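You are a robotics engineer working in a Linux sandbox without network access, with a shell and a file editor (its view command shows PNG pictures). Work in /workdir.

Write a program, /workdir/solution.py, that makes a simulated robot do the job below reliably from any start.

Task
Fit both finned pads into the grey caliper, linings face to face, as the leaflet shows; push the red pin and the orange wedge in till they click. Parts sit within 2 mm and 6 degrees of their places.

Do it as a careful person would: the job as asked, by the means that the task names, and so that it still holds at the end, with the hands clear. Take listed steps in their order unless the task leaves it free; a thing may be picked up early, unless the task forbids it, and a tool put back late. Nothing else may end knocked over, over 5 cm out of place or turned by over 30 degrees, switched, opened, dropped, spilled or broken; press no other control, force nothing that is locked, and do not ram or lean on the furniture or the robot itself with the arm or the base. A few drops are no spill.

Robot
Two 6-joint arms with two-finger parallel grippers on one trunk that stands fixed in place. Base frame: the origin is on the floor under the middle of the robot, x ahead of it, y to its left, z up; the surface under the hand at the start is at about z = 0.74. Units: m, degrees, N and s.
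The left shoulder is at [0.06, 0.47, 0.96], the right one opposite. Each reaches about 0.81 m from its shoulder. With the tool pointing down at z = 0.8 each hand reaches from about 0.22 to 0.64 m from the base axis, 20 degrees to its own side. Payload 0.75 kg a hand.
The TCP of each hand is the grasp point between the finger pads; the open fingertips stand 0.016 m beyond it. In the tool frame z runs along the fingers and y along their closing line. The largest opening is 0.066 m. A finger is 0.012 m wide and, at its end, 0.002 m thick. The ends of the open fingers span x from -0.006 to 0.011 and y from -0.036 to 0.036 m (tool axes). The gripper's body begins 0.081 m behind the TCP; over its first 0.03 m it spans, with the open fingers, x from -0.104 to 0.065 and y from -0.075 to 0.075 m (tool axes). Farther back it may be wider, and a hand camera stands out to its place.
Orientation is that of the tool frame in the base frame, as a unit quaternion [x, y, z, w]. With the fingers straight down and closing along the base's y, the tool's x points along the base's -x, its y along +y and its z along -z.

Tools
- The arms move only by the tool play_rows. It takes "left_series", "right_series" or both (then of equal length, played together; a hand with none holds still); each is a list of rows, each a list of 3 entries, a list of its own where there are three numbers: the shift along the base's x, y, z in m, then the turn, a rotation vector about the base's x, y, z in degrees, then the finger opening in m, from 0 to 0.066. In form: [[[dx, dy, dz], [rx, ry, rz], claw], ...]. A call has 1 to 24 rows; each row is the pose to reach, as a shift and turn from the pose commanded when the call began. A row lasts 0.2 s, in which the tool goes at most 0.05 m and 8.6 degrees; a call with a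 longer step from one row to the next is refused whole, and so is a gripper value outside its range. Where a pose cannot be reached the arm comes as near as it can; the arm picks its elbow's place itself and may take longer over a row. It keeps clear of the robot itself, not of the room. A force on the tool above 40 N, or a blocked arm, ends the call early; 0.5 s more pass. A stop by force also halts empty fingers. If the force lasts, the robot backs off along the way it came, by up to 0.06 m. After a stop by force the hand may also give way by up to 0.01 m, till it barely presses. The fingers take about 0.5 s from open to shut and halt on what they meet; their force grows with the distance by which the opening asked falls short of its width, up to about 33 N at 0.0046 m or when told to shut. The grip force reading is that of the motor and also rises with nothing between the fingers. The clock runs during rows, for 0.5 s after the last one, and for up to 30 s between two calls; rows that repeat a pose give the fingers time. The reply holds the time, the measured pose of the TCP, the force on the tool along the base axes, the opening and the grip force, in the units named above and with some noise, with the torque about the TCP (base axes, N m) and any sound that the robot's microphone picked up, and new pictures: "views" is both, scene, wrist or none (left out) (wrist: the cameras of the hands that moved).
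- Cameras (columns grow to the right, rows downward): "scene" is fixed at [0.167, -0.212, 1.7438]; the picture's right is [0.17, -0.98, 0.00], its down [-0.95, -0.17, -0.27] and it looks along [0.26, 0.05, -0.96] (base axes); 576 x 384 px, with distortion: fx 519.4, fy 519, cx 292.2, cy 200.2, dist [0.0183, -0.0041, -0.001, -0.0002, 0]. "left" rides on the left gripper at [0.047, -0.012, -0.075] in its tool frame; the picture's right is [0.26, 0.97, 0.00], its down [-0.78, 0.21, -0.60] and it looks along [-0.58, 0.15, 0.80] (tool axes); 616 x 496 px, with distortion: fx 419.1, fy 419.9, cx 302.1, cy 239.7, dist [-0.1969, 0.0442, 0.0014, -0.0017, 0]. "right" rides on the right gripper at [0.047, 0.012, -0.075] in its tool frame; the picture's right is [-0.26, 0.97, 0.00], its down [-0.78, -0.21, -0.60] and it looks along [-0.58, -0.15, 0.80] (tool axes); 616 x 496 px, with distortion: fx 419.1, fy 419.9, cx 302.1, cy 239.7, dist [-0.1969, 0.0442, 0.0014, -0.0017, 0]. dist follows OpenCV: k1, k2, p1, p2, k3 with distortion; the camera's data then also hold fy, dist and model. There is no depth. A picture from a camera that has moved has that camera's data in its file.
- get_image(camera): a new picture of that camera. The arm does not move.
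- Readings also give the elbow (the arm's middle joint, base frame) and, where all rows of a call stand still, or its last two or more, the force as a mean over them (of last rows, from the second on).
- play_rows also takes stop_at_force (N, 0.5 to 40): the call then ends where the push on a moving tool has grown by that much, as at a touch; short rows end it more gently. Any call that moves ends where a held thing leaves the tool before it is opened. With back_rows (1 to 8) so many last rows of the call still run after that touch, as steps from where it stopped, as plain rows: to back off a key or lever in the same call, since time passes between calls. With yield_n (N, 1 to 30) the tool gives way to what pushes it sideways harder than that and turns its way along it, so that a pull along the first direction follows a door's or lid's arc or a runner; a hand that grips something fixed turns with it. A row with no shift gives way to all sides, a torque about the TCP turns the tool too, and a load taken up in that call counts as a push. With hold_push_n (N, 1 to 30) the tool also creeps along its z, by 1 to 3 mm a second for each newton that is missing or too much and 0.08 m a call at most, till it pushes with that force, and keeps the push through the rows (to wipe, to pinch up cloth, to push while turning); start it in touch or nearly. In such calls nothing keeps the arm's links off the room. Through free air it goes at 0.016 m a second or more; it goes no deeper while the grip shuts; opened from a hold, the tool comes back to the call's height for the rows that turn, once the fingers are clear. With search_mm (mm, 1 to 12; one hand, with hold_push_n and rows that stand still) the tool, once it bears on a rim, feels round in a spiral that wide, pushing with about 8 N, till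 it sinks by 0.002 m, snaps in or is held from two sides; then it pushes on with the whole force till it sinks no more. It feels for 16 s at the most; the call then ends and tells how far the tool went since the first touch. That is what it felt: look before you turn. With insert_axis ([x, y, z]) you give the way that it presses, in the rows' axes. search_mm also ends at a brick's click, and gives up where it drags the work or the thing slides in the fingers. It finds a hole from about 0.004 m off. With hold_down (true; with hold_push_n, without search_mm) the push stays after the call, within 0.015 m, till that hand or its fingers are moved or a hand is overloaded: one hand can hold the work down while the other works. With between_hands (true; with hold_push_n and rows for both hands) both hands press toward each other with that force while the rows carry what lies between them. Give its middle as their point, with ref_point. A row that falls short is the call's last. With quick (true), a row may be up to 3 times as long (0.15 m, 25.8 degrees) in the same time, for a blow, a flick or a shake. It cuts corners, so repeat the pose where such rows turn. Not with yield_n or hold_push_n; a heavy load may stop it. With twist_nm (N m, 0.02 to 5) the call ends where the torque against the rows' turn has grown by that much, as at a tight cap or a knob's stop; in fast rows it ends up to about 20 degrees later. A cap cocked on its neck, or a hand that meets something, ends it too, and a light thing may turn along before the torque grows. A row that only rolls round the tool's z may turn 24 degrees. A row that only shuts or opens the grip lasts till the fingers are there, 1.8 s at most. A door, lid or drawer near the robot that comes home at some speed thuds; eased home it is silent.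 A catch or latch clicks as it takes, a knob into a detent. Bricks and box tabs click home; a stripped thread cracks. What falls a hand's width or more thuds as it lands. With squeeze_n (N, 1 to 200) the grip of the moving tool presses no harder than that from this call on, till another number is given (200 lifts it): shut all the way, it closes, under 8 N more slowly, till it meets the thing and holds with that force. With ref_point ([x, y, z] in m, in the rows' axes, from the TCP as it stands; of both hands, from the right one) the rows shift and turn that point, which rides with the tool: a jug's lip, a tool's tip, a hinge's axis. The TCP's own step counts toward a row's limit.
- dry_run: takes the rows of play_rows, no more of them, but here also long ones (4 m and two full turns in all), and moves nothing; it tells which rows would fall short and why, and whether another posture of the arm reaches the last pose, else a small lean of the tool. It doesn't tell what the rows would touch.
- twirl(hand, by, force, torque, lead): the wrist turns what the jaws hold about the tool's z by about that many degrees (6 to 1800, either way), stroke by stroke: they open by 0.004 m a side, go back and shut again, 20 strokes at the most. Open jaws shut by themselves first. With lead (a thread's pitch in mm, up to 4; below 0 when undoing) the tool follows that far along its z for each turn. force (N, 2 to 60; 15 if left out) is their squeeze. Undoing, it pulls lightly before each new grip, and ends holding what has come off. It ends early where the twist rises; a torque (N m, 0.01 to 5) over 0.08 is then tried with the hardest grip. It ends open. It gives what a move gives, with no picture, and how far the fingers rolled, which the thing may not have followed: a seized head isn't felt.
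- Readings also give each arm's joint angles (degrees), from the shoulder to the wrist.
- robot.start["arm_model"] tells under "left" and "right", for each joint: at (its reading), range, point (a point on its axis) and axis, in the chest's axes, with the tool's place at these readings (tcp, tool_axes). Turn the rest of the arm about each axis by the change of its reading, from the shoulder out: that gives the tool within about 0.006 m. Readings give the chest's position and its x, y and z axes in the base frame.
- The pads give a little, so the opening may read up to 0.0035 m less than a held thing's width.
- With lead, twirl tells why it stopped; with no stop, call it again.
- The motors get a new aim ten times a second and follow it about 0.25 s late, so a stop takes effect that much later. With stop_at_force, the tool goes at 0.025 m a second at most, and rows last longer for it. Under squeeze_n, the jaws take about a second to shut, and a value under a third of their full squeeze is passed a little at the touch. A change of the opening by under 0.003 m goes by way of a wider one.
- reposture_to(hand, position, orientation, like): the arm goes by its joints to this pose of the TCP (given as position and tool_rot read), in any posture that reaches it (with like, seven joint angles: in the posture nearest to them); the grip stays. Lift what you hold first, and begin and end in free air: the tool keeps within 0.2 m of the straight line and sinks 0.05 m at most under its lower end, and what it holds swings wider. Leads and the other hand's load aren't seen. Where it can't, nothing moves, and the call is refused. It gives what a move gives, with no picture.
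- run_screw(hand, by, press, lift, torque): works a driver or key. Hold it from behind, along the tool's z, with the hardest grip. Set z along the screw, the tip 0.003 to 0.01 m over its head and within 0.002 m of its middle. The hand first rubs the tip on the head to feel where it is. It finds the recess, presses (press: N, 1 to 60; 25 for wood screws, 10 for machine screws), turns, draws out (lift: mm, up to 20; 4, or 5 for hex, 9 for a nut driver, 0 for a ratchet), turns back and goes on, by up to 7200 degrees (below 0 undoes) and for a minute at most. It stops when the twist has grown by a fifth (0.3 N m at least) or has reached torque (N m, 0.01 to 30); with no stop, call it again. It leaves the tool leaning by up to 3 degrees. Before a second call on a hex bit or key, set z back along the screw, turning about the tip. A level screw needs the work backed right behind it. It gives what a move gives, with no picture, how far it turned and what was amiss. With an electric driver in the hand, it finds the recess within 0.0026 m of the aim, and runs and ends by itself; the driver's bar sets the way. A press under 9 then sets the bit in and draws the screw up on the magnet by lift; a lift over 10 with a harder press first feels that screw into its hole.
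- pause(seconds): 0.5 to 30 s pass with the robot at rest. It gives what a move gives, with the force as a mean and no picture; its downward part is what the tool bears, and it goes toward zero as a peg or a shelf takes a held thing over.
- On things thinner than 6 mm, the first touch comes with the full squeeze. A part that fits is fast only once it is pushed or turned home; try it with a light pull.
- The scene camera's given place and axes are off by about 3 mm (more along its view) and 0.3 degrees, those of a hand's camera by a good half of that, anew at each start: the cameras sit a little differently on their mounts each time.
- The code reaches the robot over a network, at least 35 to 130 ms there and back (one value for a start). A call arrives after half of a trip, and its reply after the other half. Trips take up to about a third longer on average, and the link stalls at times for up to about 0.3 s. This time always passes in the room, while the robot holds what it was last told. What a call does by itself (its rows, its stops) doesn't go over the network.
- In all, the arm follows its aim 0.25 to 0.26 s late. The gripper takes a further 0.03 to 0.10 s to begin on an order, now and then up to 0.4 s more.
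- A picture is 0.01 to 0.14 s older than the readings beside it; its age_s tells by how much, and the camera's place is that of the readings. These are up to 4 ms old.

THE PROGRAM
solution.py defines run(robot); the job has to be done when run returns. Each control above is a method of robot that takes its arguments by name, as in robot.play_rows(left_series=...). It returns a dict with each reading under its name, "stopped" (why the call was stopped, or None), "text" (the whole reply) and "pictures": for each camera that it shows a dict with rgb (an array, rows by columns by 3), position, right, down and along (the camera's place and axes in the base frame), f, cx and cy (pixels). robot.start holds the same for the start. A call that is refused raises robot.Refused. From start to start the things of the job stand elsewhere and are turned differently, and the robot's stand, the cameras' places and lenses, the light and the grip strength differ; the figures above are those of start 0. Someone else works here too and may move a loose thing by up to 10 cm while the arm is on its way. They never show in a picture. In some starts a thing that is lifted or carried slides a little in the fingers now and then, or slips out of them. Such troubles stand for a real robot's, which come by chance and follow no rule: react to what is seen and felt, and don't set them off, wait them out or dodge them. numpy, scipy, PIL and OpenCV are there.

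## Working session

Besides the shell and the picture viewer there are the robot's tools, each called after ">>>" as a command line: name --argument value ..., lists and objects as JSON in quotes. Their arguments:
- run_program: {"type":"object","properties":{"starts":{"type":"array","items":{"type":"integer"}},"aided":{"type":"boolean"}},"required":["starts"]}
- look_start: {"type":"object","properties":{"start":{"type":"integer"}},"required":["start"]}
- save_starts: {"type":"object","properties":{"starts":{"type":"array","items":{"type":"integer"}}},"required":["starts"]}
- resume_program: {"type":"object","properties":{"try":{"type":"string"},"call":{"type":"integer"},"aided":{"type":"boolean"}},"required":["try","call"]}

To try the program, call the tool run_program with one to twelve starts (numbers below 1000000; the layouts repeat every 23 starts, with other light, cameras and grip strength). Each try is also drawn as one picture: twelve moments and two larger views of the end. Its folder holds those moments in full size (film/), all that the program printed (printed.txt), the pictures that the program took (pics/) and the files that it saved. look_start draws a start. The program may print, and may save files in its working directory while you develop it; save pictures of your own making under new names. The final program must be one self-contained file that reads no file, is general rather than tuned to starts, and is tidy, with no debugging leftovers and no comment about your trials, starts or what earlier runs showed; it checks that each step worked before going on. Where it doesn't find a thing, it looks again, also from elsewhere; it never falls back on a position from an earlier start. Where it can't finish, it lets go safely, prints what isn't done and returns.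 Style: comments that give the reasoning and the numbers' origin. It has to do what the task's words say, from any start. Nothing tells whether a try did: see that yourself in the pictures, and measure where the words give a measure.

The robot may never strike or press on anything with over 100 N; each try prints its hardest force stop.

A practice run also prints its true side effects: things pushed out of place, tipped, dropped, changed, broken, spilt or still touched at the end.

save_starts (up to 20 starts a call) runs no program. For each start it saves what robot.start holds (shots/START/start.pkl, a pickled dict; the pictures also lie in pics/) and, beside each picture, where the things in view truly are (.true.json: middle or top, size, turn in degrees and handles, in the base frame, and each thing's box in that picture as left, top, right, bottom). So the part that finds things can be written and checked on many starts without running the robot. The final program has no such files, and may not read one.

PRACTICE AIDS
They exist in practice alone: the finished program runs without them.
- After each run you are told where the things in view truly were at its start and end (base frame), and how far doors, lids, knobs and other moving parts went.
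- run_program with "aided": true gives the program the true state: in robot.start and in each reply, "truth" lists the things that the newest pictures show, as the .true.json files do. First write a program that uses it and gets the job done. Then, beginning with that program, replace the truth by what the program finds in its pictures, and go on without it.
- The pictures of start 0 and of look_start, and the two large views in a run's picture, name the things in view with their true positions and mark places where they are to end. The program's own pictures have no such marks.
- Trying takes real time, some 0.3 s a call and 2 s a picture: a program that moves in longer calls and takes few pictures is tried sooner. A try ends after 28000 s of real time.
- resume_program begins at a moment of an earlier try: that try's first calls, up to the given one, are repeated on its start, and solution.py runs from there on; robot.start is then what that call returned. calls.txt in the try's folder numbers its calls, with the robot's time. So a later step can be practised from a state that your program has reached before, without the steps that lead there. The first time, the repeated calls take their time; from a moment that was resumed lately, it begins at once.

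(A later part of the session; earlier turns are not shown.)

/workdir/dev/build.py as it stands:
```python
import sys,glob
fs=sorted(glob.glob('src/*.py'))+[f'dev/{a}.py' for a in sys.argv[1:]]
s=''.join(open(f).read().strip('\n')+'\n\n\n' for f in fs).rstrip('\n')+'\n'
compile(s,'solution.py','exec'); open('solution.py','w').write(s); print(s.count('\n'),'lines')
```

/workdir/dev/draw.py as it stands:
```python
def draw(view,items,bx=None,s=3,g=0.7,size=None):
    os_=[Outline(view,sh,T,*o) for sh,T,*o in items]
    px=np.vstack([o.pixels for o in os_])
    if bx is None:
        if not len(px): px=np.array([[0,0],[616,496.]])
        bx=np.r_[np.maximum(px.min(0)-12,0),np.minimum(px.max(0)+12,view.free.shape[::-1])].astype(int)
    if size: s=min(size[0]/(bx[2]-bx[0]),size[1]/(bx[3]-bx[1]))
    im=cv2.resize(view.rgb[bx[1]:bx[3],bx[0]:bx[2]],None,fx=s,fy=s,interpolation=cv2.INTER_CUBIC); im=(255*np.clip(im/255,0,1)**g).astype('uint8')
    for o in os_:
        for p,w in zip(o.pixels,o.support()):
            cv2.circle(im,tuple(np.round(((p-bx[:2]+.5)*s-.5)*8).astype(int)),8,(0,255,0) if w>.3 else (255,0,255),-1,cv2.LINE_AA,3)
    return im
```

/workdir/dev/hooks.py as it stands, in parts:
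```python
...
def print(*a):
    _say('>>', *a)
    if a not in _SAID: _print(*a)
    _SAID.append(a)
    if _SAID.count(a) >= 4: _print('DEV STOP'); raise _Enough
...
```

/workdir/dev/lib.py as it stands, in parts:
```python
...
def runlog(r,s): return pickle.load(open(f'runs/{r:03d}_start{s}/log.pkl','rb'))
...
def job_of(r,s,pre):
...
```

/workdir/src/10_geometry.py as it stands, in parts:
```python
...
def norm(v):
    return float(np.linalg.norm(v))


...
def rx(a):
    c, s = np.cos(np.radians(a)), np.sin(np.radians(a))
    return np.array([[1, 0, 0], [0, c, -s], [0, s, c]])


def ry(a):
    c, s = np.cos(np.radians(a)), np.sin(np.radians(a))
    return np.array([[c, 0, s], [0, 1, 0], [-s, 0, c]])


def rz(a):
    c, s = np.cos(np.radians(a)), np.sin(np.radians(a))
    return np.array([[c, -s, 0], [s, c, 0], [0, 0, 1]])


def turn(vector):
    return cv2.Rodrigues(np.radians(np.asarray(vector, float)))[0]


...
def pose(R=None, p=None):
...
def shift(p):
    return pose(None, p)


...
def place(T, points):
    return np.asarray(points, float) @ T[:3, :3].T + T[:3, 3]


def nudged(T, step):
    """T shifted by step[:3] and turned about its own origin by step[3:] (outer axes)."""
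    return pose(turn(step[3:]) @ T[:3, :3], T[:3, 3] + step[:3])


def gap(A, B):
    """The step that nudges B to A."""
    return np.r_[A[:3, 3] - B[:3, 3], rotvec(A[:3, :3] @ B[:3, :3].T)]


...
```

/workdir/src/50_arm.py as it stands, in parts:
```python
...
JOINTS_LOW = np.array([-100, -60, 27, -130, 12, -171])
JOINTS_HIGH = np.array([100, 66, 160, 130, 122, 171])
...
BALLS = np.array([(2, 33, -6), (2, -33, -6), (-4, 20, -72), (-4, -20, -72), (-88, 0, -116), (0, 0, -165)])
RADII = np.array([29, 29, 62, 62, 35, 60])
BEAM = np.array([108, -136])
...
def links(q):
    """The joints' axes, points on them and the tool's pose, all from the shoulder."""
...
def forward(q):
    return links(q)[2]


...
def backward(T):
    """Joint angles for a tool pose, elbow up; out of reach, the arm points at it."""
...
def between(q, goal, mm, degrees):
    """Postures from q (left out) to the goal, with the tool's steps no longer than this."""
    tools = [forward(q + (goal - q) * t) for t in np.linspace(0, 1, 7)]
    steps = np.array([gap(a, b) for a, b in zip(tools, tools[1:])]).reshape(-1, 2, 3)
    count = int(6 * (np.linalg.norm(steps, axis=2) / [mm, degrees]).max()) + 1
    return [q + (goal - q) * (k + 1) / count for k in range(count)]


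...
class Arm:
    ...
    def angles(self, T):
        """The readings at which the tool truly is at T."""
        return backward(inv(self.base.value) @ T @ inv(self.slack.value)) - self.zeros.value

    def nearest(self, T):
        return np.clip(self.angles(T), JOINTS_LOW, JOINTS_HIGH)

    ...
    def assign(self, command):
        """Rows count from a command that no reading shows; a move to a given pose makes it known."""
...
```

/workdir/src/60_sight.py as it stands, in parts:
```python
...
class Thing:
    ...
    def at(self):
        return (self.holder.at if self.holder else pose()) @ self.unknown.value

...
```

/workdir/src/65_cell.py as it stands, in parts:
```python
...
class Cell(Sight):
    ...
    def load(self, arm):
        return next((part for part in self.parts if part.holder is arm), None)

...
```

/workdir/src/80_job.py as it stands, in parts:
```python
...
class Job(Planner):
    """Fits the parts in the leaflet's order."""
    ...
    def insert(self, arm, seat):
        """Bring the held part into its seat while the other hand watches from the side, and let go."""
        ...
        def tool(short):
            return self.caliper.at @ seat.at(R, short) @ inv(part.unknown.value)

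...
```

>>> run_program --starts '[3,9,16,22]'

```text
start 3: the program ran to its end; ended at 346 s after 112 calls; force stops 0; side effects: none; picture: runs/026_start3/film.png
truly, at the start (base frame, m): finned pad middle [0.382, 0.002, 0.743], turned -125.0 degrees; finned pad middle [0.423, 0.094, 0.743], turned 121.0 degrees; pad pin middle [0.332, -0.153, 0.766], turned -2.0 degrees; transport wedge middle [0.398, -0.177, 0.779], turned -106.0 degrees; pad board middle [0.361, 0.08, 0.752], turned -70.0 degrees; bar end stopper middle [0.35, 0.292, 0.768], turned -90.0 degrees; brake leaflet middle [0.645, 0.013, 0.873], turned -98.0 degrees; pin board middle [0.364, -0.166, 0.754], turned -106.0 degrees; lock collar middle [0.35, 0.353, 0.772], turned 2.0 degrees; chain box middle [0.325, -0.38, 0.754], turned -2.0 degrees; address label middle [0.49, -0.44, 0.815], turned -90.0 degrees; cleat box middle [0.31, -0.46, 0.753], turned 3.0 degrees; right grip rest middle [0.35, 0.41, 0.756], turned -90.0 degrees
truly, at the end (base frame, m): finned pad middle [0.318, -0.025, 0.743], turned -123.0 degrees; finned pad middle [0.466, 0.039, 0.743], turned 120.0 degrees; pad pin middle [0.332, -0.153, 0.766], turned -2.0 degrees; transport wedge middle [0.398, -0.177, 0.779], turned -106.0 degrees; pad board middle [0.361, 0.08, 0.752], turned -70.0 degrees; pin board middle [0.364, -0.166, 0.754], turned -106.0 degrees; brake leaflet middle [0.645, 0.013, 0.873], turned -98.0 degrees; bar end stopper middle [0.35, 0.292, 0.768], turned -90.0 degrees; chain box middle [0.325, -0.38, 0.754], turned -2.0 degrees; cleat box middle [0.31, -0.46, 0.753], turned 3.0 degrees; address label middle [0.49, -0.44, 0.815], turned -90.0 degrees; sealant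 bottle middle [0.285, -0.535, 0.777], turned -90.0 degrees; rim tape roll middle [0.37, -0.535, 0.753], turned -90.0 degrees; label feeder middle [0.516, -0.44, 0.777], turned -90.0 degrees; right grip rest middle [0.35, 0.41, 0.756], turned -90.0 degrees; flanged grip middle [0.35, 0.447, 0.772], turned -3.0 degrees
truly, parts that move: shipping carton left bottom flap turns from 90 (shut) to 0 (open) degrees: 0 at the start, 0 to 0 on the way, 0 at the end
at [380.   4. 744.] yaw -35 tilt 76
at [421.  96. 743.] yaw -149 tilt 76
drag [421.  96. 743.] -> [470.  46. 743.] left z [-0.  -0.3 -1. ]
at [380.   4. 744.] yaw -35 tilt 76
at [453.  62. 744.] yaw -150 tilt 76
drag [380.   4. 744.] -> [320. -31. 744.] right z [ 0.3 -0.  -1. ]
at [322. -25. 744.] yaw -31 tilt 75
at [454.  62. 743.] yaw -150 tilt 76
drag [454.  62. 743.] -> [463.  28. 743.] left z [ 0.1 -0.2 -1. ]
at [322. -25. 744.] yaw -31 tilt 76
at [464.  41. 744.] yaw -150 tilt 76
drag [322. -25. 744.] -> [292.  -8. 744.] right z [ 0.1 -0.2 -1. ]
at [317. -24. 743.] yaw -33 tilt 76
at [464.  41. 743.] yaw -150 tilt 76

start 9: the program ran to its end; ended at 391 s after 130 calls; force stops 0; side effects: none; picture: runs/026_start9/film.png
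truly, at the start (base frame, m): finned pad middle [0.304, 0.25, 0.75], turned -53.0 degrees; finned pad middle [0.433, 0.015, 0.743], turned -64.0 degrees; pad pin middle [0.339, -0.063, 0.766], turned -10.0 degrees; transport wedge middle [0.401, -0.095, 0.779], turned -114.0 degrees; pad board middle [0.335, 0.206, 0.752], turned -125.0 degrees; pin board middle [0.369, -0.08, 0.754], turned -114.0 degrees; chain box middle [0.325, -0.23, 0.754], turned -2.0 degrees; bar end stopper middle [0.35, 0.442, 0.768], turned -90.0 degrees; address label middle [0.49, -0.29, 0.815], turned -90.0 degrees; cleat box middle [0.31, -0.31, 0.753], turned 3.0 degrees; lock collar middle [0.35, 0.504, 0.772], turned 2.0 degrees; brake leaflet middle [0.675, 0.024, 0.873], turned -91.0 degrees; sealant bottle middle [0.285, -0.385, 0.777], turned -90.0 degrees; label feeder middle [0.516, -0.29, 0.777], turned -90.0 degrees
truly, at the end (base frame, m): finned pad middle [0.294, 0.256, 0.743], turned -124.0 degrees; finned pad middle [0.454, 0.0, 0.743], turned -60.0 degrees; pad pin middle [0.339, -0.063, 0.766], turned -10.0 degrees; transport wedge middle [0.401, -0.095, 0.779], turned -114.0 degrees; pad board middle [0.335, 0.205, 0.752], turned -125.0 degrees; sealant bottle middle [0.285, -0.385, 0.777], turned -90.0 degrees; right grip rest middle [0.35, 0.56, 0.756], turned -90.0 degrees; cleat box middle [0.31, -0.31, 0.753], turned 3.0 degrees; rim tape roll middle [0.37, -0.385, 0.753], turned -90.0 degrees; address label middle [0.49, -0.29, 0.815], turned -90.0 degrees; chain box middle [0.325, -0.23, 0.754], turned -2.0 degrees; flanged grip middle [0.35, 0.597, 0.772], turned -3.0 degrees; label feeder middle [0.516, -0.29, 0.777], turned -90.0 degrees; shipping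 carton left bottom flap middle [0.328, -0.535, 0.748], turned to 0.0 degrees (shut 90.0, open 0.0); shipping carton left wall middle [0.415, -0.535, 0.748], turned to 2.0 degrees (shut 90.0, open 0.0); shipping carton front bottom flap middle [0.324, -0.565, 0.742], turned to 0.0 degrees (shut 90.0, open 0.0)
truly, parts that move: shipping carton left bottom flap turns from 90 (shut) to 0 (open) degrees: 0 at the start, 0 to 0 on the way, 0 at the end; shipping carton left wall turns from 90 (shut) to 0 (open) degrees: 2 at the start, 2 to 2 on the way, 2 at the end; shipping carton front bottom flap turns from 90 (shut) to 0 (open) degrees: 0 at the start, 0 to 0 on the way, 0 at the end; shipping carton left top flap turns from 90 (shut) to 0 (open) degrees: 0 at the start, 0 to 0 on the way, 0 at the end; shipping carton front top flap turns from 90 (shut) to 0 (open) degrees: 0 at the start, 0 to 0 on the way, 0 at the end
at [432.  16. 744.] yaw 26 tilt 76
at [303. 251. 749.] yaw -30 tilt 79
drag [303. 251. 749.] -> [243. 216. 749.] left z [ 0.2  0.2 -1. ]
Trouble: the left arm fell short.
at [432.  16. 743.] yaw 26 tilt 75
drag [432.  16. 743.] -> [362.  16. 743.] left z [ 0.3 -0.  -1. ]
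at [428.  15. 744.] yaw 25 tilt 75
at [300. 251. 747.] yaw -37 tilt 90
drag [300. 251. 747.] -> [266. 260. 747.] left z [ 0.2  0.1 -1. ]
at [428.  16. 743.] yaw 25 tilt 75
at [294. 257. 742.] yaw -34 tilt 77
drag [428.  16. 743.] -> [459.  -2. 743.] right z [ 0.1  0.2 -1. ]
at [453.   0. 744.] yaw 30 tilt 75
at [294. 257. 743.] yaw -34 tilt 76

start 16: the program ran to its end; ended at 348 s after 110 calls; force stops 0; side effects: none; picture: runs/026_start16/film.png
truly, at the start (base frame, m): finned pad middle [0.386, -0.058, 0.743], turned 130.0 degrees; finned pad middle [0.565, -0.248, 0.743], turned -143.0 degrees; pad pin middle [0.43, -0.228, 0.766], turned -14.0 degrees; transport wedge middle [0.49, -0.264, 0.779], turned -118.0 degrees; pad board middle [0.45, 0.015, 0.752], turned -90.0 degrees; bar end stopper middle [0.4, 0.242, 0.768], turned -90.0 degrees; chain box middle [0.375, -0.43, 0.754], turned -2.0 degrees; pin board middle [0.459, -0.247, 0.754], turned -118.0 degrees; cleat box middle [0.36, -0.51, 0.753], turned 3.0 degrees; address label middle [0.54, -0.49, 0.815], turned -90.0 degrees; lock collar middle [0.4, 0.303, 0.772], turned 2.0 degrees; sealant bottle middle [0.335, -0.585, 0.777], turned -90.0 degrees
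truly, at the end (base frame, m): finned pad middle [0.298, 0.009, 0.743], turned 131.0 degrees; finned pad middle [0.555, -0.19, 0.743], turned -135.0 degrees; pad pin middle [0.43, -0.228, 0.766], turned -14.0 degrees; transport wedge middle [0.49, -0.264, 0.779], turned -118.0 degrees; pin board middle [0.459, -0.247, 0.754], turned -118.0 degrees; brake leaflet middle [0.714, -0.127, 0.873], turned -89.0 degrees; address label middle [0.54, -0.49, 0.815], turned -90.0 degrees; label feeder middle [0.566, -0.49, 0.777], turned -90.0 degrees; chain box middle [0.375, -0.43, 0.754], turned -2.0 degrees; lock collar middle [0.4, 0.303, 0.772], turned 2.0 degrees; flanged grip middle [0.4, 0.397, 0.772], turned -3.0 degrees; pad board middle [0.45, 0.015, 0.752], turned -90.0 degrees; bar end stopper middle [0.4, 0.242, 0.768], turned -90.0 degrees; right grip rest middle [0.4, 0.36, 0.756], turned -90.0 degrees; cleat box middle [0.36, -0.51, 0.753], turned 3.0 degrees
at [389. -61. 743.] yaw -141 tilt 76
at [ 567. -252.  743.] yaw -53 tilt 76
drag [ 567. -252.  743.] -> [ 585. -185.  743.] right z [ 0.1  0.2 -1. ]
at [389. -61. 743.] yaw -141 tilt 76
at [ 588. -201.  743.] yaw -47 tilt 76
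drag [389. -61. 743.] -> [298.  -9. 743.] right z [ 0.1 -0.2 -1. ]
at [318. -14. 743.] yaw -138 tilt 76
at [ 589. -201.  742.] yaw -47 tilt 76
drag [ 589. -201.  742.] -> [ 555. -192.  742.] right z [ 0.2  0.2 -1. ]
at [318. -14. 743.] yaw -138 tilt 76
at [ 558. -193.  743.] yaw -46 tilt 76
drag [318. -14. 743.] -> [293.  10. 743.] right z [ 0.2 -0.2 -1. ]
at [302.   7. 743.] yaw -140 tilt 76
at [ 558. -193.  742.] yaw -46 tilt 76

start 22: the program ran to its end; ended at 327 s after 104 calls; force stops 0; side effects: none; picture: runs/026_start22/film.png
truly, at the start (base frame, m): finned pad middle [0.364, 0.289, 0.743], turned -8.0 degrees; finned pad middle [0.521, 0.193, 0.743], turned -46.0 degrees; pad pin middle [0.362, -0.026, 0.766], turned 12.0 degrees; transport wedge middle [0.432, -0.033, 0.779], turned -92.0 degrees; pin board middle [0.397, -0.031, 0.754], turned -92.0 degrees; chain box middle [0.375, -0.18, 0.754], turned -2.0 degrees; cleat box middle [0.36, -0.26, 0.753], turned 3.0 degrees; address label middle [0.54, -0.24, 0.815], turned -90.0 degrees; label feeder middle [0.566, -0.24, 0.777], turned -90.0 degrees; sealant bottle middle [0.335, -0.335, 0.777], turned -90.0 degrees; rim tape roll middle [0.42, -0.335, 0.753], turned -90.0 degrees; pad board middle [0.45, 0.265, 0.752], turned -90.0 degrees; bar end stopper middle [0.4, 0.492, 0.768], turned -90.0 degrees; brake leaflet middle [0.723, 0.108, 0.873], turned -89.0 degrees; lock collar middle [0.4, 0.553, 0.772], turned 2.0 degrees
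truly, at the end (base frame, m): finned pad middle [0.365, 0.283, 0.743], turned -9.0 degrees; finned pad middle [0.522, 0.196, 0.743], turned -45.0 degrees; pad pin middle [0.362, -0.026, 0.766], turned 12.0 degrees; transport wedge middle [0.432, -0.033, 0.779], turned -92.0 degrees; pad board middle [0.45, 0.265, 0.752], turned -90.0 degrees; sealant bottle middle [0.335, -0.335, 0.777], turned -90.0 degrees; bar end stopper middle [0.4, 0.492, 0.768], turned -90.0 degrees; cleat box middle [0.36, -0.26, 0.753], turned 3.0 degrees; rim tape roll middle [0.42, -0.335, 0.753], turned -90.0 degrees; pin board middle [0.397, -0.031, 0.754], turned -92.0 degrees; lock collar middle [0.4, 0.553, 0.772], turned 2.0 degrees; shipping carton left bottom flap middle [0.378, -0.485, 0.748], turned to 0.0 degrees (shut 90.0, open 0.0); chain box middle [0.375, -0.18, 0.754], turned -2.0 degrees; address label middle [0.54, -0.24, 0.815], turned -90.0 degrees; shipping carton front bottom flap middle [0.374, -0.515, 0.742], turned to 0.0 degrees (shut 90.0, open 0.0); shipping carton left wall middle [0.465, -0.485, 0.748], turned to 2.0 degrees (shut 90.0, open 0.0)
truly, parts that move: shipping carton left bottom flap turns from 90 (shut) to 0 (open) degrees: 0 at the start, 0 to 0 on the way, 0 at the end; shipping carton front bottom flap turns from 90 (shut) to 0 (open) degrees: 0 at the start, 0 to 0 on the way, 0 at the end; shipping carton left wall turns from 90 (shut) to 0 (open) degrees: 2 at the start, 2 to 2 on the way, 2 at the end; shipping carton left top flap turns from 90 (shut) to 0 (open) degrees: 0 at the start, 0 to 0 on the way, 0 at the end
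at [520. 194. 744.] yaw 43 tilt 76
at [363. 289. 743.] yaw 82 tilt 75
drag [363. 289. 743.] -> [363. 184. 743.] left z [-0.  -0.3 -1. ]
at [520. 194. 744.] yaw 44 tilt 75
drag [520. 194. 744.] -> [545. 218. 744.] left z [-0.  -0.3 -1. ]
Trouble: the left arm fell short.
DEV STOP
```

```bash
cd /workdir && for s in 9 22; do grep -n -B3 -A1 '!!' runs/026_start$s/trace.txt | cut -c1-330 | head -24; done; grep -h "push" runs/026_start*/trace.txt | awk 'NR%2==0' | cut -c1-150
```

```text
23-[39 127s]   see #19 l pad 0.34 n336 [-0.   0.4  0.9 -0.3  0.3 -0. ]
24-[39 127s] drag pad left  
25-[42 138s]   push [ 0.   0.6 -4.5] 4N miss [-0.9  0.6 -0.8] F [0.0, -2.7, 8.9] w 0.0 q2 124
26:[43 142s] !! ["left hand out of reach, approached as far as the arm can: row 19 (row 19: the arm would meet the robot's body; short by 0.006 m and 0.0 degrees)"]
27-[44 143s]   STOPPED
51-[86 251s]   see #38 r pin 0.57 n128 [-0.3 -0.1 -0.   0.  -0.   0.3]
52-[86 251s] inspect pad
53-[90 290s]   see #39 l pad board 0.50 n312 [ 0.1 -0.3  0.   0.   0.  -0.1]
54:[91 295s] !! ["left hand out of reach, approached as far as the arm can: row 18 (row 18: the arm would meet the robot's body; short by 0.013 m and 0.0 degrees)"]
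55-[92 296s] >> Trouble: the left arm fell short.
56-[92 296s] inspect pad
57-[94 301s]   see #40 l pad board 0.51 n357 [ 0.2  0.1 -0.   0.1 -0.  -0. ]
58:[95 305s] !! ["left hand out of reach, approached as far as the arm can: row 15 (row 15: the arm would meet the robot's body; short by 0.014 m and 1.0 degrees)"]
59-[96 306s] >> Trouble: the left arm fell short.
60-[96 306s] inspect pad
61-[98 311s]   see #41 l pad board 0.51 n357 [ 0.1  0.  -0.   0.1 -0.   0. ]
62:[99 316s] !! ["left hand out of reach, approached as far as the arm can: row 15 (row 15: the arm would meet the robot's body; short by 0.014 m and 1.0 degrees)"]
63-[100 317s] >> Trouble: the left arm fell short.
64-[100 317s] inspect pad
65-[102 322s]   see #42 l pad board 0.51 n357 [-0.   0.1  0.   0.  -0.   0. ]
66:[103 326s] !! ["left hand out of reach, approached as far as the arm can: row 15 (row 15: the arm would meet the robot's body; short by 0.014 m and 1.0 degrees)"]
67-[104 327s] >> Trouble: the left arm fell short.
[45 152s]   push [17.6 67.1 -1. ] 4N miss [ 2.4 -6.7 -0.1] F [-20.5, -11.6, 9.3] w 0.0 q2 59
[63 212s]   push [-89.9  54.   -0.6] 4N miss [ 7.1 -1.6  1.6] F [-5.4, -21.2, 8.7] w 0.0 q2 59
[80 260s]   push [-33.4   9.8  -1.3] 4N miss [-0.5 -2.4  2.3] F [20.6, 7.2, -2.5] w 0.0 q2 74
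[98 317s]   push [-24.4  24.6  -0.8] 4N miss [ 7.6 -1.7  1.7] F [-5.3, -23.3, 11.5] w 0.0 q2 58
[46 157s]   push [   1.9 -104.8   -0. ] 4N miss [-2.3  1.6 -2.4] F [-9.0, 7.2, 4.1] w 0.0 q2 114
[61 203s]   push [25.9 23.7  0.2] 4N miss [-5.3 -1.6 -5.5] F [-17.6, 6.0, 5.9] w 0.0 q2 72
[45 150s]   push [ 49.4 -49.2  -1.1] 4N miss [-0.9  0.9 -1.5] F [-18.2, 16.6, 7.1] w 0.0 q2 60
[63 206s]   push [-60.3 -33.8   0. ] 4N miss [1.9 0.9 2.1] F [9.1, 15.5, -2.7] w 0.0 q2 82
[82 262s]   push [  8.6 -34.1  -0.9] 4N miss [ 1.6  5.4 -0.7] F [-17.4, 20.8, 10.0] w 0.0 q2 64
[100 316s]   push [-30.1  17.8   0.2] 4N miss [-0.9 -2.5 -5.3] F [-7.7, -21.1, 5.0] w 0.0 q2 59
[44 143s]   push [-59.7 -35.6   0.8] 4N miss [ 7.7  5.2 -2.4] F [-2.6, 2.7, 1.0] w 0.0 q2 124
[62 194s]   push [-69.6  -0.2  -0.2] 4N miss [-0.2  3.7 -6.4] F [10.6, -18.9, -7.2] w 0.0 q2 77
[100 308s]   push [-33.9   8.8  -0.4] 4N miss [-0.8  1.  -2.6] F [7.4, -8.9, -8.5] w 0.0 q2 134
[118 359s]   push [ 31.6 -16.5  -0.4] 4N miss [-6.2  5.7  0.7] F [-19.0, -13.9, 7.2] w 0.0 q2 57
```

```bash
cd /workdir && cat > dev/t1.py <<'E'
from lib import *
for s,n,row in((9,43,19),(22,91,18),(22,95,15)):
    L=runlog(26,s); tr=[t for t in L['extra']['travels'] if t['n']<n][-1]; j=job_of(26,s,tr['pre']); a=j.arms[tr['arm']]
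    print(s,n,'from',a.q.round(),'goal',tr['goal'].round()); print(L['log'][n][2]['text'][:400].split('\n')[0:2])
    m=[m for m in L['moves'] if m['n']<n and m['arm']=='left'][-1]; C=forward(m['cmd'])
    rows=L['log'][n][1]['left_series']; print(len(rows))
    for k in range(max(row-5,0),min(row+4,len(rows))):
        T=nudged(C,np.r_[1000*np.array(rows[k][0]),rows[k][1]]); q=backward(T); W=shift(a.shoulder)@T
        b=np.maximum(place(T,BALLS)[:,::2]-BEAM,0)
        print(k+1,q.round(),W[:3,3].round(),(np.hypot(*b.T)-RADII).round(),place(W,BALLS)[[4,5]].round().tolist())
E
python3 dev/t1.py; ls dev
```

```text
9 43 from [-67.  27. 107.  23.  69. -99.] goal [-52.  19. 123.  22.  43. -74.]
['t: 142.0', 'left_position: [0.2517, 0.2146, 0.7682]']
21
15 [-60.  21. 124.  22.  41. -83.] [264. 211. 779.] [ 60.  67.  27.  29. 146.  72.] [[328.0, 198.0, 909.0], [233.0, 183.0, 939.0]]
16 [-61.  21. 124.  22.  41. -84.] [260. 209. 779.] [ 57.  64.  24.  26. 143.  71.] [[325.0, 196.0, 909.0], [230.0, 181.0, 939.0]]
17 [-62.  23. 124.  22.  41. -84.] [254. 212. 771.] [ 51.  58.  17.  19. 135.  61.] [[321.0, 196.0, 899.0], [226.0, 180.0, 930.0]]
18 [-62.  23. 124.  22.  41. -85.] [251. 210. 771.] [ 48.  55.  13.  16. 132.  59.] [[317.0, 194.0, 900.0], [223.0, 178.0, 930.0]]
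19 [-63.  23. 124.  21.  41. -85.] [248. 208. 771.] [ 44.  51.  10.  13. 129.  58.] [[314.0, 192.0, 900.0], [219.0, 176.0, 930.0]]
20 [-64.  23. 124.  21.  41. -86.] [244. 206. 771.] [ 41.  48.   7.   9. 126.  57.] [[310.0, 190.0, 900.0], [216.0, 174.0, 930.0]]
21 [-64.  23. 124.  21.  41. -86.] [244. 206. 771.] [ 41.  48.   7.   9. 126.  57.] [[310.0, 190.0, 900.0], [216.0, 174.0, 930.0]]
22 91 from [-21.  23. 104. -19.  69. -25.] goal [-71.  26. 124.  52.  63. -43.]
['t: 295.3', 'left_position: [0.2881, 0.2452, 0.8254]']
19
14 [-64.  19. 121.  40.  68. -36.] [295. 266. 847.] [123.  73.  82.  46. 131.  98.] [[305.0, 139.0, 918.0], [228.0, 178.0, 970.0]]
15 [-67.  18. 123.  45.  68. -37.] [292. 256. 852.] [123.  70.  76.  38. 115.  90.] [[284.0, 127.0, 919.0], [209.0, 174.0, 968.0]]
16 [-71.  18. 124.  50.  68. -38.] [288. 245. 857.] [121.  66.  71.  32.  99.  85.] [[262.0, 117.0, 920.0], [191.0, 170.0, 967.0]]
17 [-71.  22. 124.  51.  65. -41.] [288. 245. 832.] [113.  65.  54.  16.  82.  60.] [[262.0, 116.0, 894.0], [191.0, 169.0, 942.0]]
18 [-71.  27. 124.  52.  63. -44.] [287. 248. 808.] [108.  64.  40.   6.  68.  36.] [[261.0, 117.0, 867.0], [191.0, 170.0, 917.0]]
19 [-71.  27. 124.  52.  63. -44.] [287. 248. 808.] [108.  64.  40.   6.  68.  36.] [[261.0, 117.0, 867.0], [191.0, 170.0, 917.0]]
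22 95 from [-26.  27.  97.  -9.  78.  -6.] goal [-71.  26. 124.  52.  63. -43.]
['t: 305.4', 'left_position: [0.2872, 0.2449, 0.8263]']
16
11 [-63.  20. 119.  39.  70. -32.] [300. 263. 847.] [129.  77.  88.  51. 135. 102.] [[312.0, 134.0, 914.0], [238.0, 172.0, 970.0]]
12 [-67.  19. 121.  44.  69. -35.] [294. 254. 851.] [125.  71.  78.  40. 116.  91.] [[288.0, 124.0, 916.0], [214.0, 169.0, 968.0]]
13 [-71.  19. 124.  49.  68. -38.] [288. 244. 855.] [120.  65.  69.  30.  98.  83.] [[262.0, 115.0, 917.0], [191.0, 168.0, 965.0]]
14 [-71.  23. 123.  51.  65. -41.] [287. 245. 830.] [112.  64.  53.  15.  81.  58.] [[262.0, 115.0, 891.0], [192.0, 167.0, 940.0]]
15 [-71.  27. 123.  52.  63. -43.] [286. 247. 805.] [107.  63.  39.   5.  67.  34.] [[261.0, 116.0, 864.0], [191.0, 168.0, 915.0]]
16 [-71.  27. 123.  52.  63. -43.] [286. 247. 805.] [107.  63.  39.   5.  67.  34.] [[261.0, 116.0, 864.0], [191.0, 168.0, 915.0]]
awk.py
ba0.py
base0.py
big.py
boardfit.py
body.pkl
body.py
body2.py
build.py
cal1.pkl
cal2.pkl
calfit.py
calfit2.py
calinit.pkl
calpos.pkl
d1.py
d2.py
d3.py
diag.py
diag2.py
draw.py
e1.py
e2.py
e3.py
e4.py
e5.py
e6.py
ed.py
err1.pkl
err1.py
err2.py
err3.py
fing.py
fing2.pkl
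fing2.py
fr1.py
fr2.py
hooks.py
kin0.py
kp.py
lagfit.py
lev.py
lib.py
meas.py
moved.py
moves.py
mv.py
off1.py
padfit.py
padfit2.py
pb1.py
pb2.pkl
pb2.py
pb3.py
pinfit.py
plan1.py
plan2.py
plan3.py
rect.py
ref2.py
replay.py
resee.py
seated.py
seek1.py
show.py
st1.py
sum.sh
t1.py
t2.py
t3.py
t4.py
t5.py
t6.py
tdrag.py
top.py
tr.sh
views7.pkl
x1.py
x2.py
x3.py
x4.py
zoom.py
```

```bash
cd /workdir && cat dev/x4.py; cat dev/body.py dev/body2.py | cut -c1-220; grep -h '!!' runs/02[0-6]*/trace.txt | grep -v heard | sed 's/^\[[^]]*\]//; s/[0-9.]\+/N/g' | sort | uniq -c | sort -rn | cut -c1-260 | head -20
```

```text
import pickle
def run(robot):
    np.set_printoptions(precision=2, suppress=True, linewidth=200)
    job = Job(robot)
    for arm in sorted(job.arms, key=lambda arm: -arm.side * arm.at[1, 3]): arm.park()
    rng = np.random.default_rng(0); out = []; shown = set()
    for arm in job.arms:
        n = 0
        while n < (900 if arm.side < 0 else 400):
            p = [rng.uniform(150, 380), rng.uniform(-300, 300), rng.uniform(745, 1050)]
            R = turn(rng.uniform(0, 75) * rz(rng.uniform(0, 360)) @ X) @ rz(rng.uniform(0, 360)) @ rx(180)
            q = arm.solve(pose(R, p))
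            if q is None: continue
            w = links(q)[1][3] + arm.shoulder
            if min(w[0], p[0]) > 260: continue
            n += 1
            cs = between(arm.command, q, 80, 25)[:24]
            rows = [[(s[:3] / 1000).tolist(), s[3:].tolist(), .066] for s in [gap(forward(c), forward(arm.command)) for c in cs]]
            try: d = robot.dry_run(**{arm.name + '_series': rows})
            except robot.Refused as e: d = {'text': 'REFUSED ' + str(e)}
            out.append((arm.name, cs, d))
            k = re.sub(r'[-0-9., ]+', '', d['text'])[:60]
            if k not in shown and len(shown) < 4: shown.add(k); print(len(cs), str(d)[:700])
    pickle.dump(out, open('dry.pkl', 'wb'))
    # resync tests, low over the bench
    arm = job.arms[0]
    arm.follow([arm.nearest(pose(ry(180), [300, -200, 800]))])
    for i in range(3):
        q0 = arm.q; c = arm._aim(arm.q, 0); T = shift(arm.shoulder) @ forward(c)
        try:
            d = robot.reposture_to(hand=arm.name, position=(T[:3, 3] / 1000).tolist(), orientation=Rotation.from_matrix(T[:3, :3]).as_quat().tolist())
            arm._read(d); arm.command = c; print('reposture', d['t'], arm.q - q0, [l for l in d['text'].split('\n') if not l.startswith(('left', 'right', 'chest', 't:'))])
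        except robot.Refused as e: print('refused', e)
        arm.glide(shift([0, 10, 0]) @ arm.at)
exec(open('dev/lib.py').read())
import collections
from scipy.optimize import minimize
D=pickle.load(open('runs/018_start1/dry.pkl','rb'))
why=collections.Counter()
S=[]
for name,cs,d in D:
    t=d['text']; sh=np.array([60,470*(1 if name=='left' else -1),960.])
    rv=np.array([gap(forward(c),pose(ry(180)))[3:] for c in cs])
    if len(rv)>1 and np.linalg.norm(np.diff(rv,axis=0),axis=1).max()>100: continue
    if t.startswith('every'): why['ok']+=1; S+=[(sh,cs[-1],0)]; continue
    m=re.search(r'\(row (\d+): ([^;]*);',t)
    why[m[2]]+=1
    k=int(m[1])-1
    if 'body' in m[2]:
        S+=[(sh,cs[k],1)]
        first=int(re.search(r'short: rows? (\d+)',t)[1])-1
        if first>0: S+=[(sh,cs[first-1],0)]
print(why)
lab=np.array([s[2] for s in S])
W=np.array([links(q)[1][3]+sh for sh,q,_ in S]); E=np.array([links(q)[1][2]+sh for sh,q,_ in S]); T=np.array([shift(sh)@forward(q) for sh,q,_ in S]); side=np.array([np.sign(s[0][1]) for s in S])
im=np.full((500,1500,3),255,np.uint8)
for w,t,l,sd in zip(W,T,lab,side):
    c=(255,0,0) if l else (0,160,0)
    cv2.circle(im,(int(250-w[1]*-sd*.6),int(450-w[0])),2,c,-1)
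    if abs(w[1])<120: cv2.circle(im,(int(550+w[0]),int(1300-w[2])),2,c,-1)
    P=place(t,HAND.corners); p=P[np.argmin(np.hypot(P[:,0],P[:,1]))]
    cv2.circle(im,(int(1250-p[1]*-sd*.6),int(450-p[0])),2,c,-1)
for k in range(0,401,100): cv2.line(im,(0,450-k),(500,450-k),(200,200,200)); cv2.line(im,(550+k,0),(550+k,500),(200,200,200)); cv2.line(im,(1000,450-k),(1500,450-k),(200,200,200))
for k in range(-300,301,100): cv2.line(im,(int(250+k*.6),0),(int(250+k*.6),500),(200,200,200));cv2.line(im,(int(1250+k*.6),0),(int(1250+k*.6),500),(200,200,200))
os.system('rm v/*.png'); cv2.imwrite('v/a.png',im[...,::-1])
pickle.dump((W,E,T,lab,side),open('dev/body.pkl','wb'))
exec(open('dev/lib.py').read())
from scipy.optimize import minimize
W,E,T,lab,side=pickle.load(open('dev/body.pkl','rb'))
def sd(P,x1,z0,z1):
    d=np.stack([P[...,0]-x1,np.maximum(P[...,2]-z1,z0-P[...,2])],-1); return np.linalg.norm(np.maximum(d,0),axis=-1)+np.minimum(d.max(-1),0)
pts=np.vstack([place(at,s.probes[::3]) for s,at in hand_bodies(pose(),66)]+[HAND.corners])
P=np.einsum('nij,kj->nki',T[:,:3,:3],pts)+T[:,None,:3,3]
best=[]
for x1 in range(80,200,10):
  for z1 in range(780,900,10):
    for z0 in (0,):
      d=sd(P,x1,z0,z1).min(1); th=d[lab==1].max(); best.append(((d[lab==0]<th).sum(),x1,z0,z1,round(th),round(d[lab==0].min())))
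print(sorted(best)[:6])
# spheres along the tool's axis and beside it
def model(v):
    c=v[3:].reshape(-1,4); C=np.einsum('nij,kj->nki',T[:,:3,:3],np.vstack([c[:,:3],c[:,:3]*[1,-1,1]]))+T[:,None,:3,3]
    return (sd(C,*v[:3])-np.r_[c[:,3],c[:,3]]).min(1)
rng=np.random.default_rng(0)
for i in range(4):
    v=np.r_[150,700,840, 0,20,0,30, 0,30,-60,50, -50,0,-110,50,0,0,-150,50]+rng.normal(0,10,19)
    for s in (10,4,2):
        v=minimize(lambda v:np.logaddexp(0,(2*lab-1)*model(v)/s).sum(),v).x
    d=model(v); print(v.round(),((d<0)!=lab).sum())
      5  !! ["left hand out of reach, approached as far as the arm can: row N (row N: the arm would meet the robot's body; short by N m and N degrees)"]
```

```bash
cd /workdir && cat > dev/x5.py <<'E'
import pickle
def run(robot):
    job = Job(robot)
    for arm in sorted(job.arms, key=lambda arm: -arm.side * arm.at[1, 3]): arm.assign(arm.parked)
    rng = np.random.default_rng(int(robot.start['left_position'][0]*1e4)); out = []
    def clear(q): return (np.hypot(*np.maximum(place(forward(q), BALLS)[:, ::2] - BEAM, 0).T) - RADII).min()
    ok = lambda q: np.all((q > JOINTS_LOW - 3) & (q < JOINTS_HIGH + 3))
    for arm in job.arms:
        n = 0
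        while n < 450:
            p = [rng.uniform(200, 330), rng.uniform(-330, 330), rng.uniform(750, 900)]
            if p[1] * arm.side < -120: continue
            T = pose(turn(rng.uniform(0, 70) * rz(rng.uniform(0, 360)) @ X) @ rz(rng.uniform(0, 360)) @ rx(180), p)
            q = arm.angles(T)
            if not ok(q) or not -25 < clear(q) < -5: continue
            way = ry(-rng.uniform(0, 70)) @ X
            qs = [arm.angles(shift(k * 6 * way) @ T) for k in range(14, -1, -1)]
            if not all(map(ok, qs)) or clear(qs[0]) < 25: continue
            cs = between(arm.command, arm.nearest(shift([30, 0, 60]) @ arm.tool(qs[0])), 120, 35)
            if len(cs) > 9 or max(norm(gap(forward(c), forward(arm.command))[3:]) for c in cs + qs) > 170: continue
            n += 1; w = rng.choice([0, .066])
            rows = [[(s[:3] / 1000).tolist(), s[3:].tolist(), float(w)] for s in [gap(forward(c), forward(arm.command)) for c in cs + qs]]
            try: d = robot.dry_run(**{arm.name + '_series': rows})
            except robot.Refused as e: d = {'text': 'REFUSED ' + str(e)}
            out.append((arm.name, len(cs), cs + qs, w, d['text']))
    pickle.dump(out, open('dry.pkl', 'wb'))
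E
python3 dev/build.py x5
```

```text
1942 lines
```

>>> run_program --starts '[1]' --aided true

```text
start 1: the program ran to its end; ended at 116 s after 902 calls; force stops 0; side effects: none; picture: runs/027_start1/film.png
truly, at the start (base frame, m): finned pad middle [0.497, 0.204, 0.743], turned 157.0 degrees; finned pad middle [0.359, 0.049, 0.743], turned 180.0 degrees; pad pin middle [0.293, -0.063, 0.766], turned 22.0 degrees; transport wedge middle [0.363, -0.058, 0.779], turned -82.0 degrees; pad board middle [0.313, 0.12, 0.752], turned -120.0 degrees; pin board middle [0.328, -0.062, 0.754], turned -82.0 degrees; chain box middle [0.325, -0.23, 0.754], turned -2.0 degrees; address label middle [0.49, -0.29, 0.815], turned -90.0 degrees; cleat box middle [0.31, -0.31, 0.753], turned 3.0 degrees; label feeder middle [0.516, -0.29, 0.777], turned -90.0 degrees; sealant bottle middle [0.285, -0.385, 0.777], turned -90.0 degrees; rim tape roll middle [0.37, -0.385, 0.753], turned -90.0 degrees; brake leaflet middle [0.662, 0.183, 0.873], turned -91.0 degrees; bar end stopper middle [0.35, 0.442, 0.768], turned -90.0 degrees
truly, at the end (base frame, m): finned pad middle [0.497, 0.204, 0.743], turned 157.0 degrees; finned pad middle [0.359, 0.049, 0.743], turned 180.0 degrees; pad pin middle [0.293, -0.063, 0.766], turned 22.0 degrees; transport wedge middle [0.363, -0.058, 0.779], turned -82.0 degrees; sealant bottle middle [0.285, -0.385, 0.777], turned -90.0 degrees; cleat box middle [0.31, -0.31, 0.753], turned 3.0 degrees; bar end stopper middle [0.35, 0.442, 0.768], turned -90.0 degrees; rim tape roll middle [0.37, -0.385, 0.753], turned -90.0 degrees; address label middle [0.49, -0.29, 0.815], turned -90.0 degrees; chain box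 middle [0.325, -0.23, 0.754], turned -2.0 degrees; lock collar middle [0.35, 0.504, 0.772], turned 2.0 degrees; label feeder middle [0.516, -0.29, 0.777], turned -90.0 degrees; shipping carton left bottom flap middle [0.328, -0.535, 0.748], turned to 0.0 degrees (shut 90.0, open 0.0); pad board middle [0.313, 0.12, 0.752], turned -120.0 degrees; shipping carton left wall middle [0.415, -0.535, 0.748], turned to 2.0 degrees (shut 90.0, open 0.0); right grip rest middle [0.35, 0.56, 0.756], turned -90.0 degrees
truly, parts that move: shipping carton left bottom flap turns from 90 (shut) to 0 (open) degrees: 0 at the start, 0 to 0 on the way, 0 at the end; shipping carton left wall turns from 90 (shut) to 0 (open) degrees: 2 at the start, 2 to 2 on the way, 2 at the end
```

```bash
cd /workdir && python3 dev/build.py hooks; cat > dev/body3.py <<'E'
from lib import *
import collections
from scipy.optimize import least_squares
D=pickle.load(open('runs/027_start1/dry.pkl','rb')); why=collections.Counter(); B=[]
for name,n,cs,w,t in D:
    m=re.search(r'\(row (\d+): ([^;]*); short by ([\d.]+)',t)
    if not m: why[t[:30]]+=1; continue
    first=int(re.search(r'short: rows? (\d+)',t)[1])-1; why[m[2],first>n,int(m[1])-1==first]+=1
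    if 'body' in m[2] and first>n: B.append((forward((cs[first]+cs[first-1])/2),w,name,t))
print(why); print([b[3] for b in B[:4]])
T=np.array([b[0] for b in B]); pickle.dump(T,open('dev/body3.pkl','wb'))
def cl(T,balls,radii,beam):
    C=np.einsum('nij,kj->nki',T[:,:3,:3],balls)+T[:,None,:3,3]
    return np.linalg.norm(np.maximum(C[...,::2]-beam,0),axis=2)-radii
d=cl(T,BALLS,RADII,BEAM)
for k in range(6): print(k,(d.argmin(1)==k).sum(),np.percentile(d.min(1)[d.argmin(1)==k],[0,10,50,90,100]) if (d.argmin(1)==k).any() else '')
E
python3 dev/body3.py
```

```text
2033 lines
Counter({("the arm would meet the robot's body", True, True): 771, ('joint 6 at its end (1 is at the shoulder)', False, True): 87, 'every row is in reach': 36, ('the arm is stretched', False, True): 4, ("the arm can't take that pose from this posture", False, True): 2})
["right hand would fall short: row 16, 17, 18, 19 (row 16: the arm would meet the robot's body; short by 0.005 m and 0.0 degrees; no clear posture reaches the last pose from here; it does with the tool turned by [15.0, 26.0, -1.0] degrees about the base axes)", "right hand would fall short: row 17, 18 (row 17: the arm would meet the robot's body; short by 0.007 m and 0.0 degrees; no clear posture reaches the last pose from here; it does with the tool turned by [-16.0, 23.0, -9.0] degrees about the base axes)", "right hand would fall short: row 19, 20 (row 19: the arm would meet the robot's body; short by 0.007 m and 0.0 degrees; no clear posture reaches the last pose from here; it does with the tool turned by [11.0, 9.0, 2.0] degrees about the base axes)", "right hand would fall short: row 15, 16, 17, 18, 19 (row 15: the arm would meet the robot's body; short by 0.004 m and 0.0 degrees; no clear posture reaches the last pose from here;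 it does with the tool turned by [-8.0, 2.0, -13.0] degrees about the base axes)"]
0 151 [-10.84  -7.3   -2.36   3.2    8.69]
1 126 [-10.76  -6.72  -2.82   2.51   6.02]
2 191 [-16.82  -8.62   0.2    7.36  17.42]
3 206 [-18.57  -6.71   0.6    5.82  15.38]
4 72 [-9.84 -3.34  2.83  6.27 41.08]
5 25 [-14.25 -12.31  -6.42  -2.64   0.56]
```

```bash
cd /workdir && cat > dev/body4.py <<'E'
from lib import *
from scipy.optimize import least_squares
T=pickle.load(open('dev/body3.pkl','rb'))
def un(v):
    a=v[2:18].reshape(-1,4); b=v[18:].reshape(-1,3); b=np.insert(b,1,0,axis=1)
    c=np.vstack([a,a*[1,-1,1,1],b]); return c[:,:3],c[:,3],v[:2]
def cl(v):
    balls,radii,beam=un(v); C=np.einsum('nij,kj->nki',T[:,:3,:3],balls)+T[:,None,:3,3]
    return (np.linalg.norm(np.maximum(C[...,::2]-beam,0),axis=2)-radii)
v0=np.r_[108,-136, 2,33,4,20, 0,35,-45,35, 15,60,-80,25, -15,60,-80,25, -88,-116,35, 0,-165,55, 45,-85,30]
rng=np.random.default_rng(0)
for i in range(6):
    r=least_squares(lambda v:np.r_[cl(v).min(1),.1*(v-v0)],v0+rng.normal(0,6,len(v0)),loss='soft_l1',f_scale=4)
    d=cl(r.x); print(r.x.round(),np.percentile(d.min(1),[0,5,95,99,100]),np.bincount(d.argmin(1)))
k=np.argsort(-d.min(1))[:8]
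for i in k: q=backward(T[i]); print(d.min(1)[i].round(),q.round(),T[i][:3,3].round(),links(q)[1][3].round())
E
python3 dev/body4.py
```

```text
[ 110. -131.    1.   20.   -9.   33.    0.   31.  -49.   42.    6.   59.  -86.   26.   -8.   58.  -86.   28.  -87. -114.   34.    2. -154.   46.   55.  -80.   14.] [-10.98  -5.     4.36   6.4   35.78] [100 161  31  26  80 162  42  22  78  22  47]
[ 110. -130.    3.   23.   -2.   27.    0.   30.  -47.   41.   15.   68.  -77.   11.   -2.   53.  -87.   32.  -87. -114.   33.    2. -153.   45.   54.  -80.   14.] [-11.45  -4.83   4.57   6.87  35.8 ] [ 79 174  17  47  60 178  15  52  79  22  48]
[ 111. -130.    3.   22.   -1.   26.   -2.   29.  -40.   38.   21.   51.  -48.   15.   -2.   54.  -86.   31.  -87. -114.   32.    2. -153.   44.   55.  -80.   12.] [-8.16 -4.08  4.05  6.68 35.86] [ 70 122  63  64  59  96  82  66  79  21  49]
[ 110. -131.    3.   23.   -2.   27.    0.   30.  -47.   42.    6.   60.  -86.   25.   -8.   57.  -86.   28.  -87. -114.   33.    2. -154.   45.   53.  -80.   15.] [-11.56  -4.8    4.41   6.78  35.82] [ 77 180  33  28  60 178  41  27  78  22  47]
[ 110. -131.    3.   23.   -1.   27.    0.   30.  -47.   42.    6.   60.  -86.   25.   -8.   57.  -86.   28.  -87. -114.   33.    2. -154.   45.   55.  -80.   14.] [-11.69  -4.76   4.41   6.69  35.82] [ 76 183  31  28  60 178  40  28  78  22  47]
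[ 110. -131.    3.   23.   -2.   27.    0.   30.  -47.   42.    6.   60.  -86.   25.   -8.   57.  -86.   28.  -87. -114.   33.    2. -154.   45.   54.  -80.   15.] [-11.52  -4.77   4.44   6.82  35.79] [ 79 178  33  28  60 179  40  27  78  22  47]
36.0 [ -16.   -1.  154.  -65.   25. -125.] [ 210. -143. -144.] [185. -54.  33.]
11.0 [-73.  39. 105.  31. 100. -90.] [ 170. -213. -117.] [ 121. -393.  -46.]
8.0 [-72.  38.  93.  19.  79. -87.] [ 173. -331. -163.] [ 139. -438.    2.]
8.0 [ 54.   9. 130.   4.  44. -67.] [ 164.  240. -142.] [179. 245.  57.]
7.0 [-78.  52.  79.  44.  99. -51.] [ 213. -344. -146.] [ 104. -488.  -58.]
7.0 [-74.  46.  63.   9.  76.  33.] [ 168. -496. -133.] [ 145. -521.   64.]
7.0 [ 74.  62.  58. -30. 111.  57.] [ 202.  369. -167.] [150. 532. -64.]
7.0 [ 74.  26. 118. -65.  40. 112.] [ 221.  359. -157.] [ 97. 347.  -1.]
```

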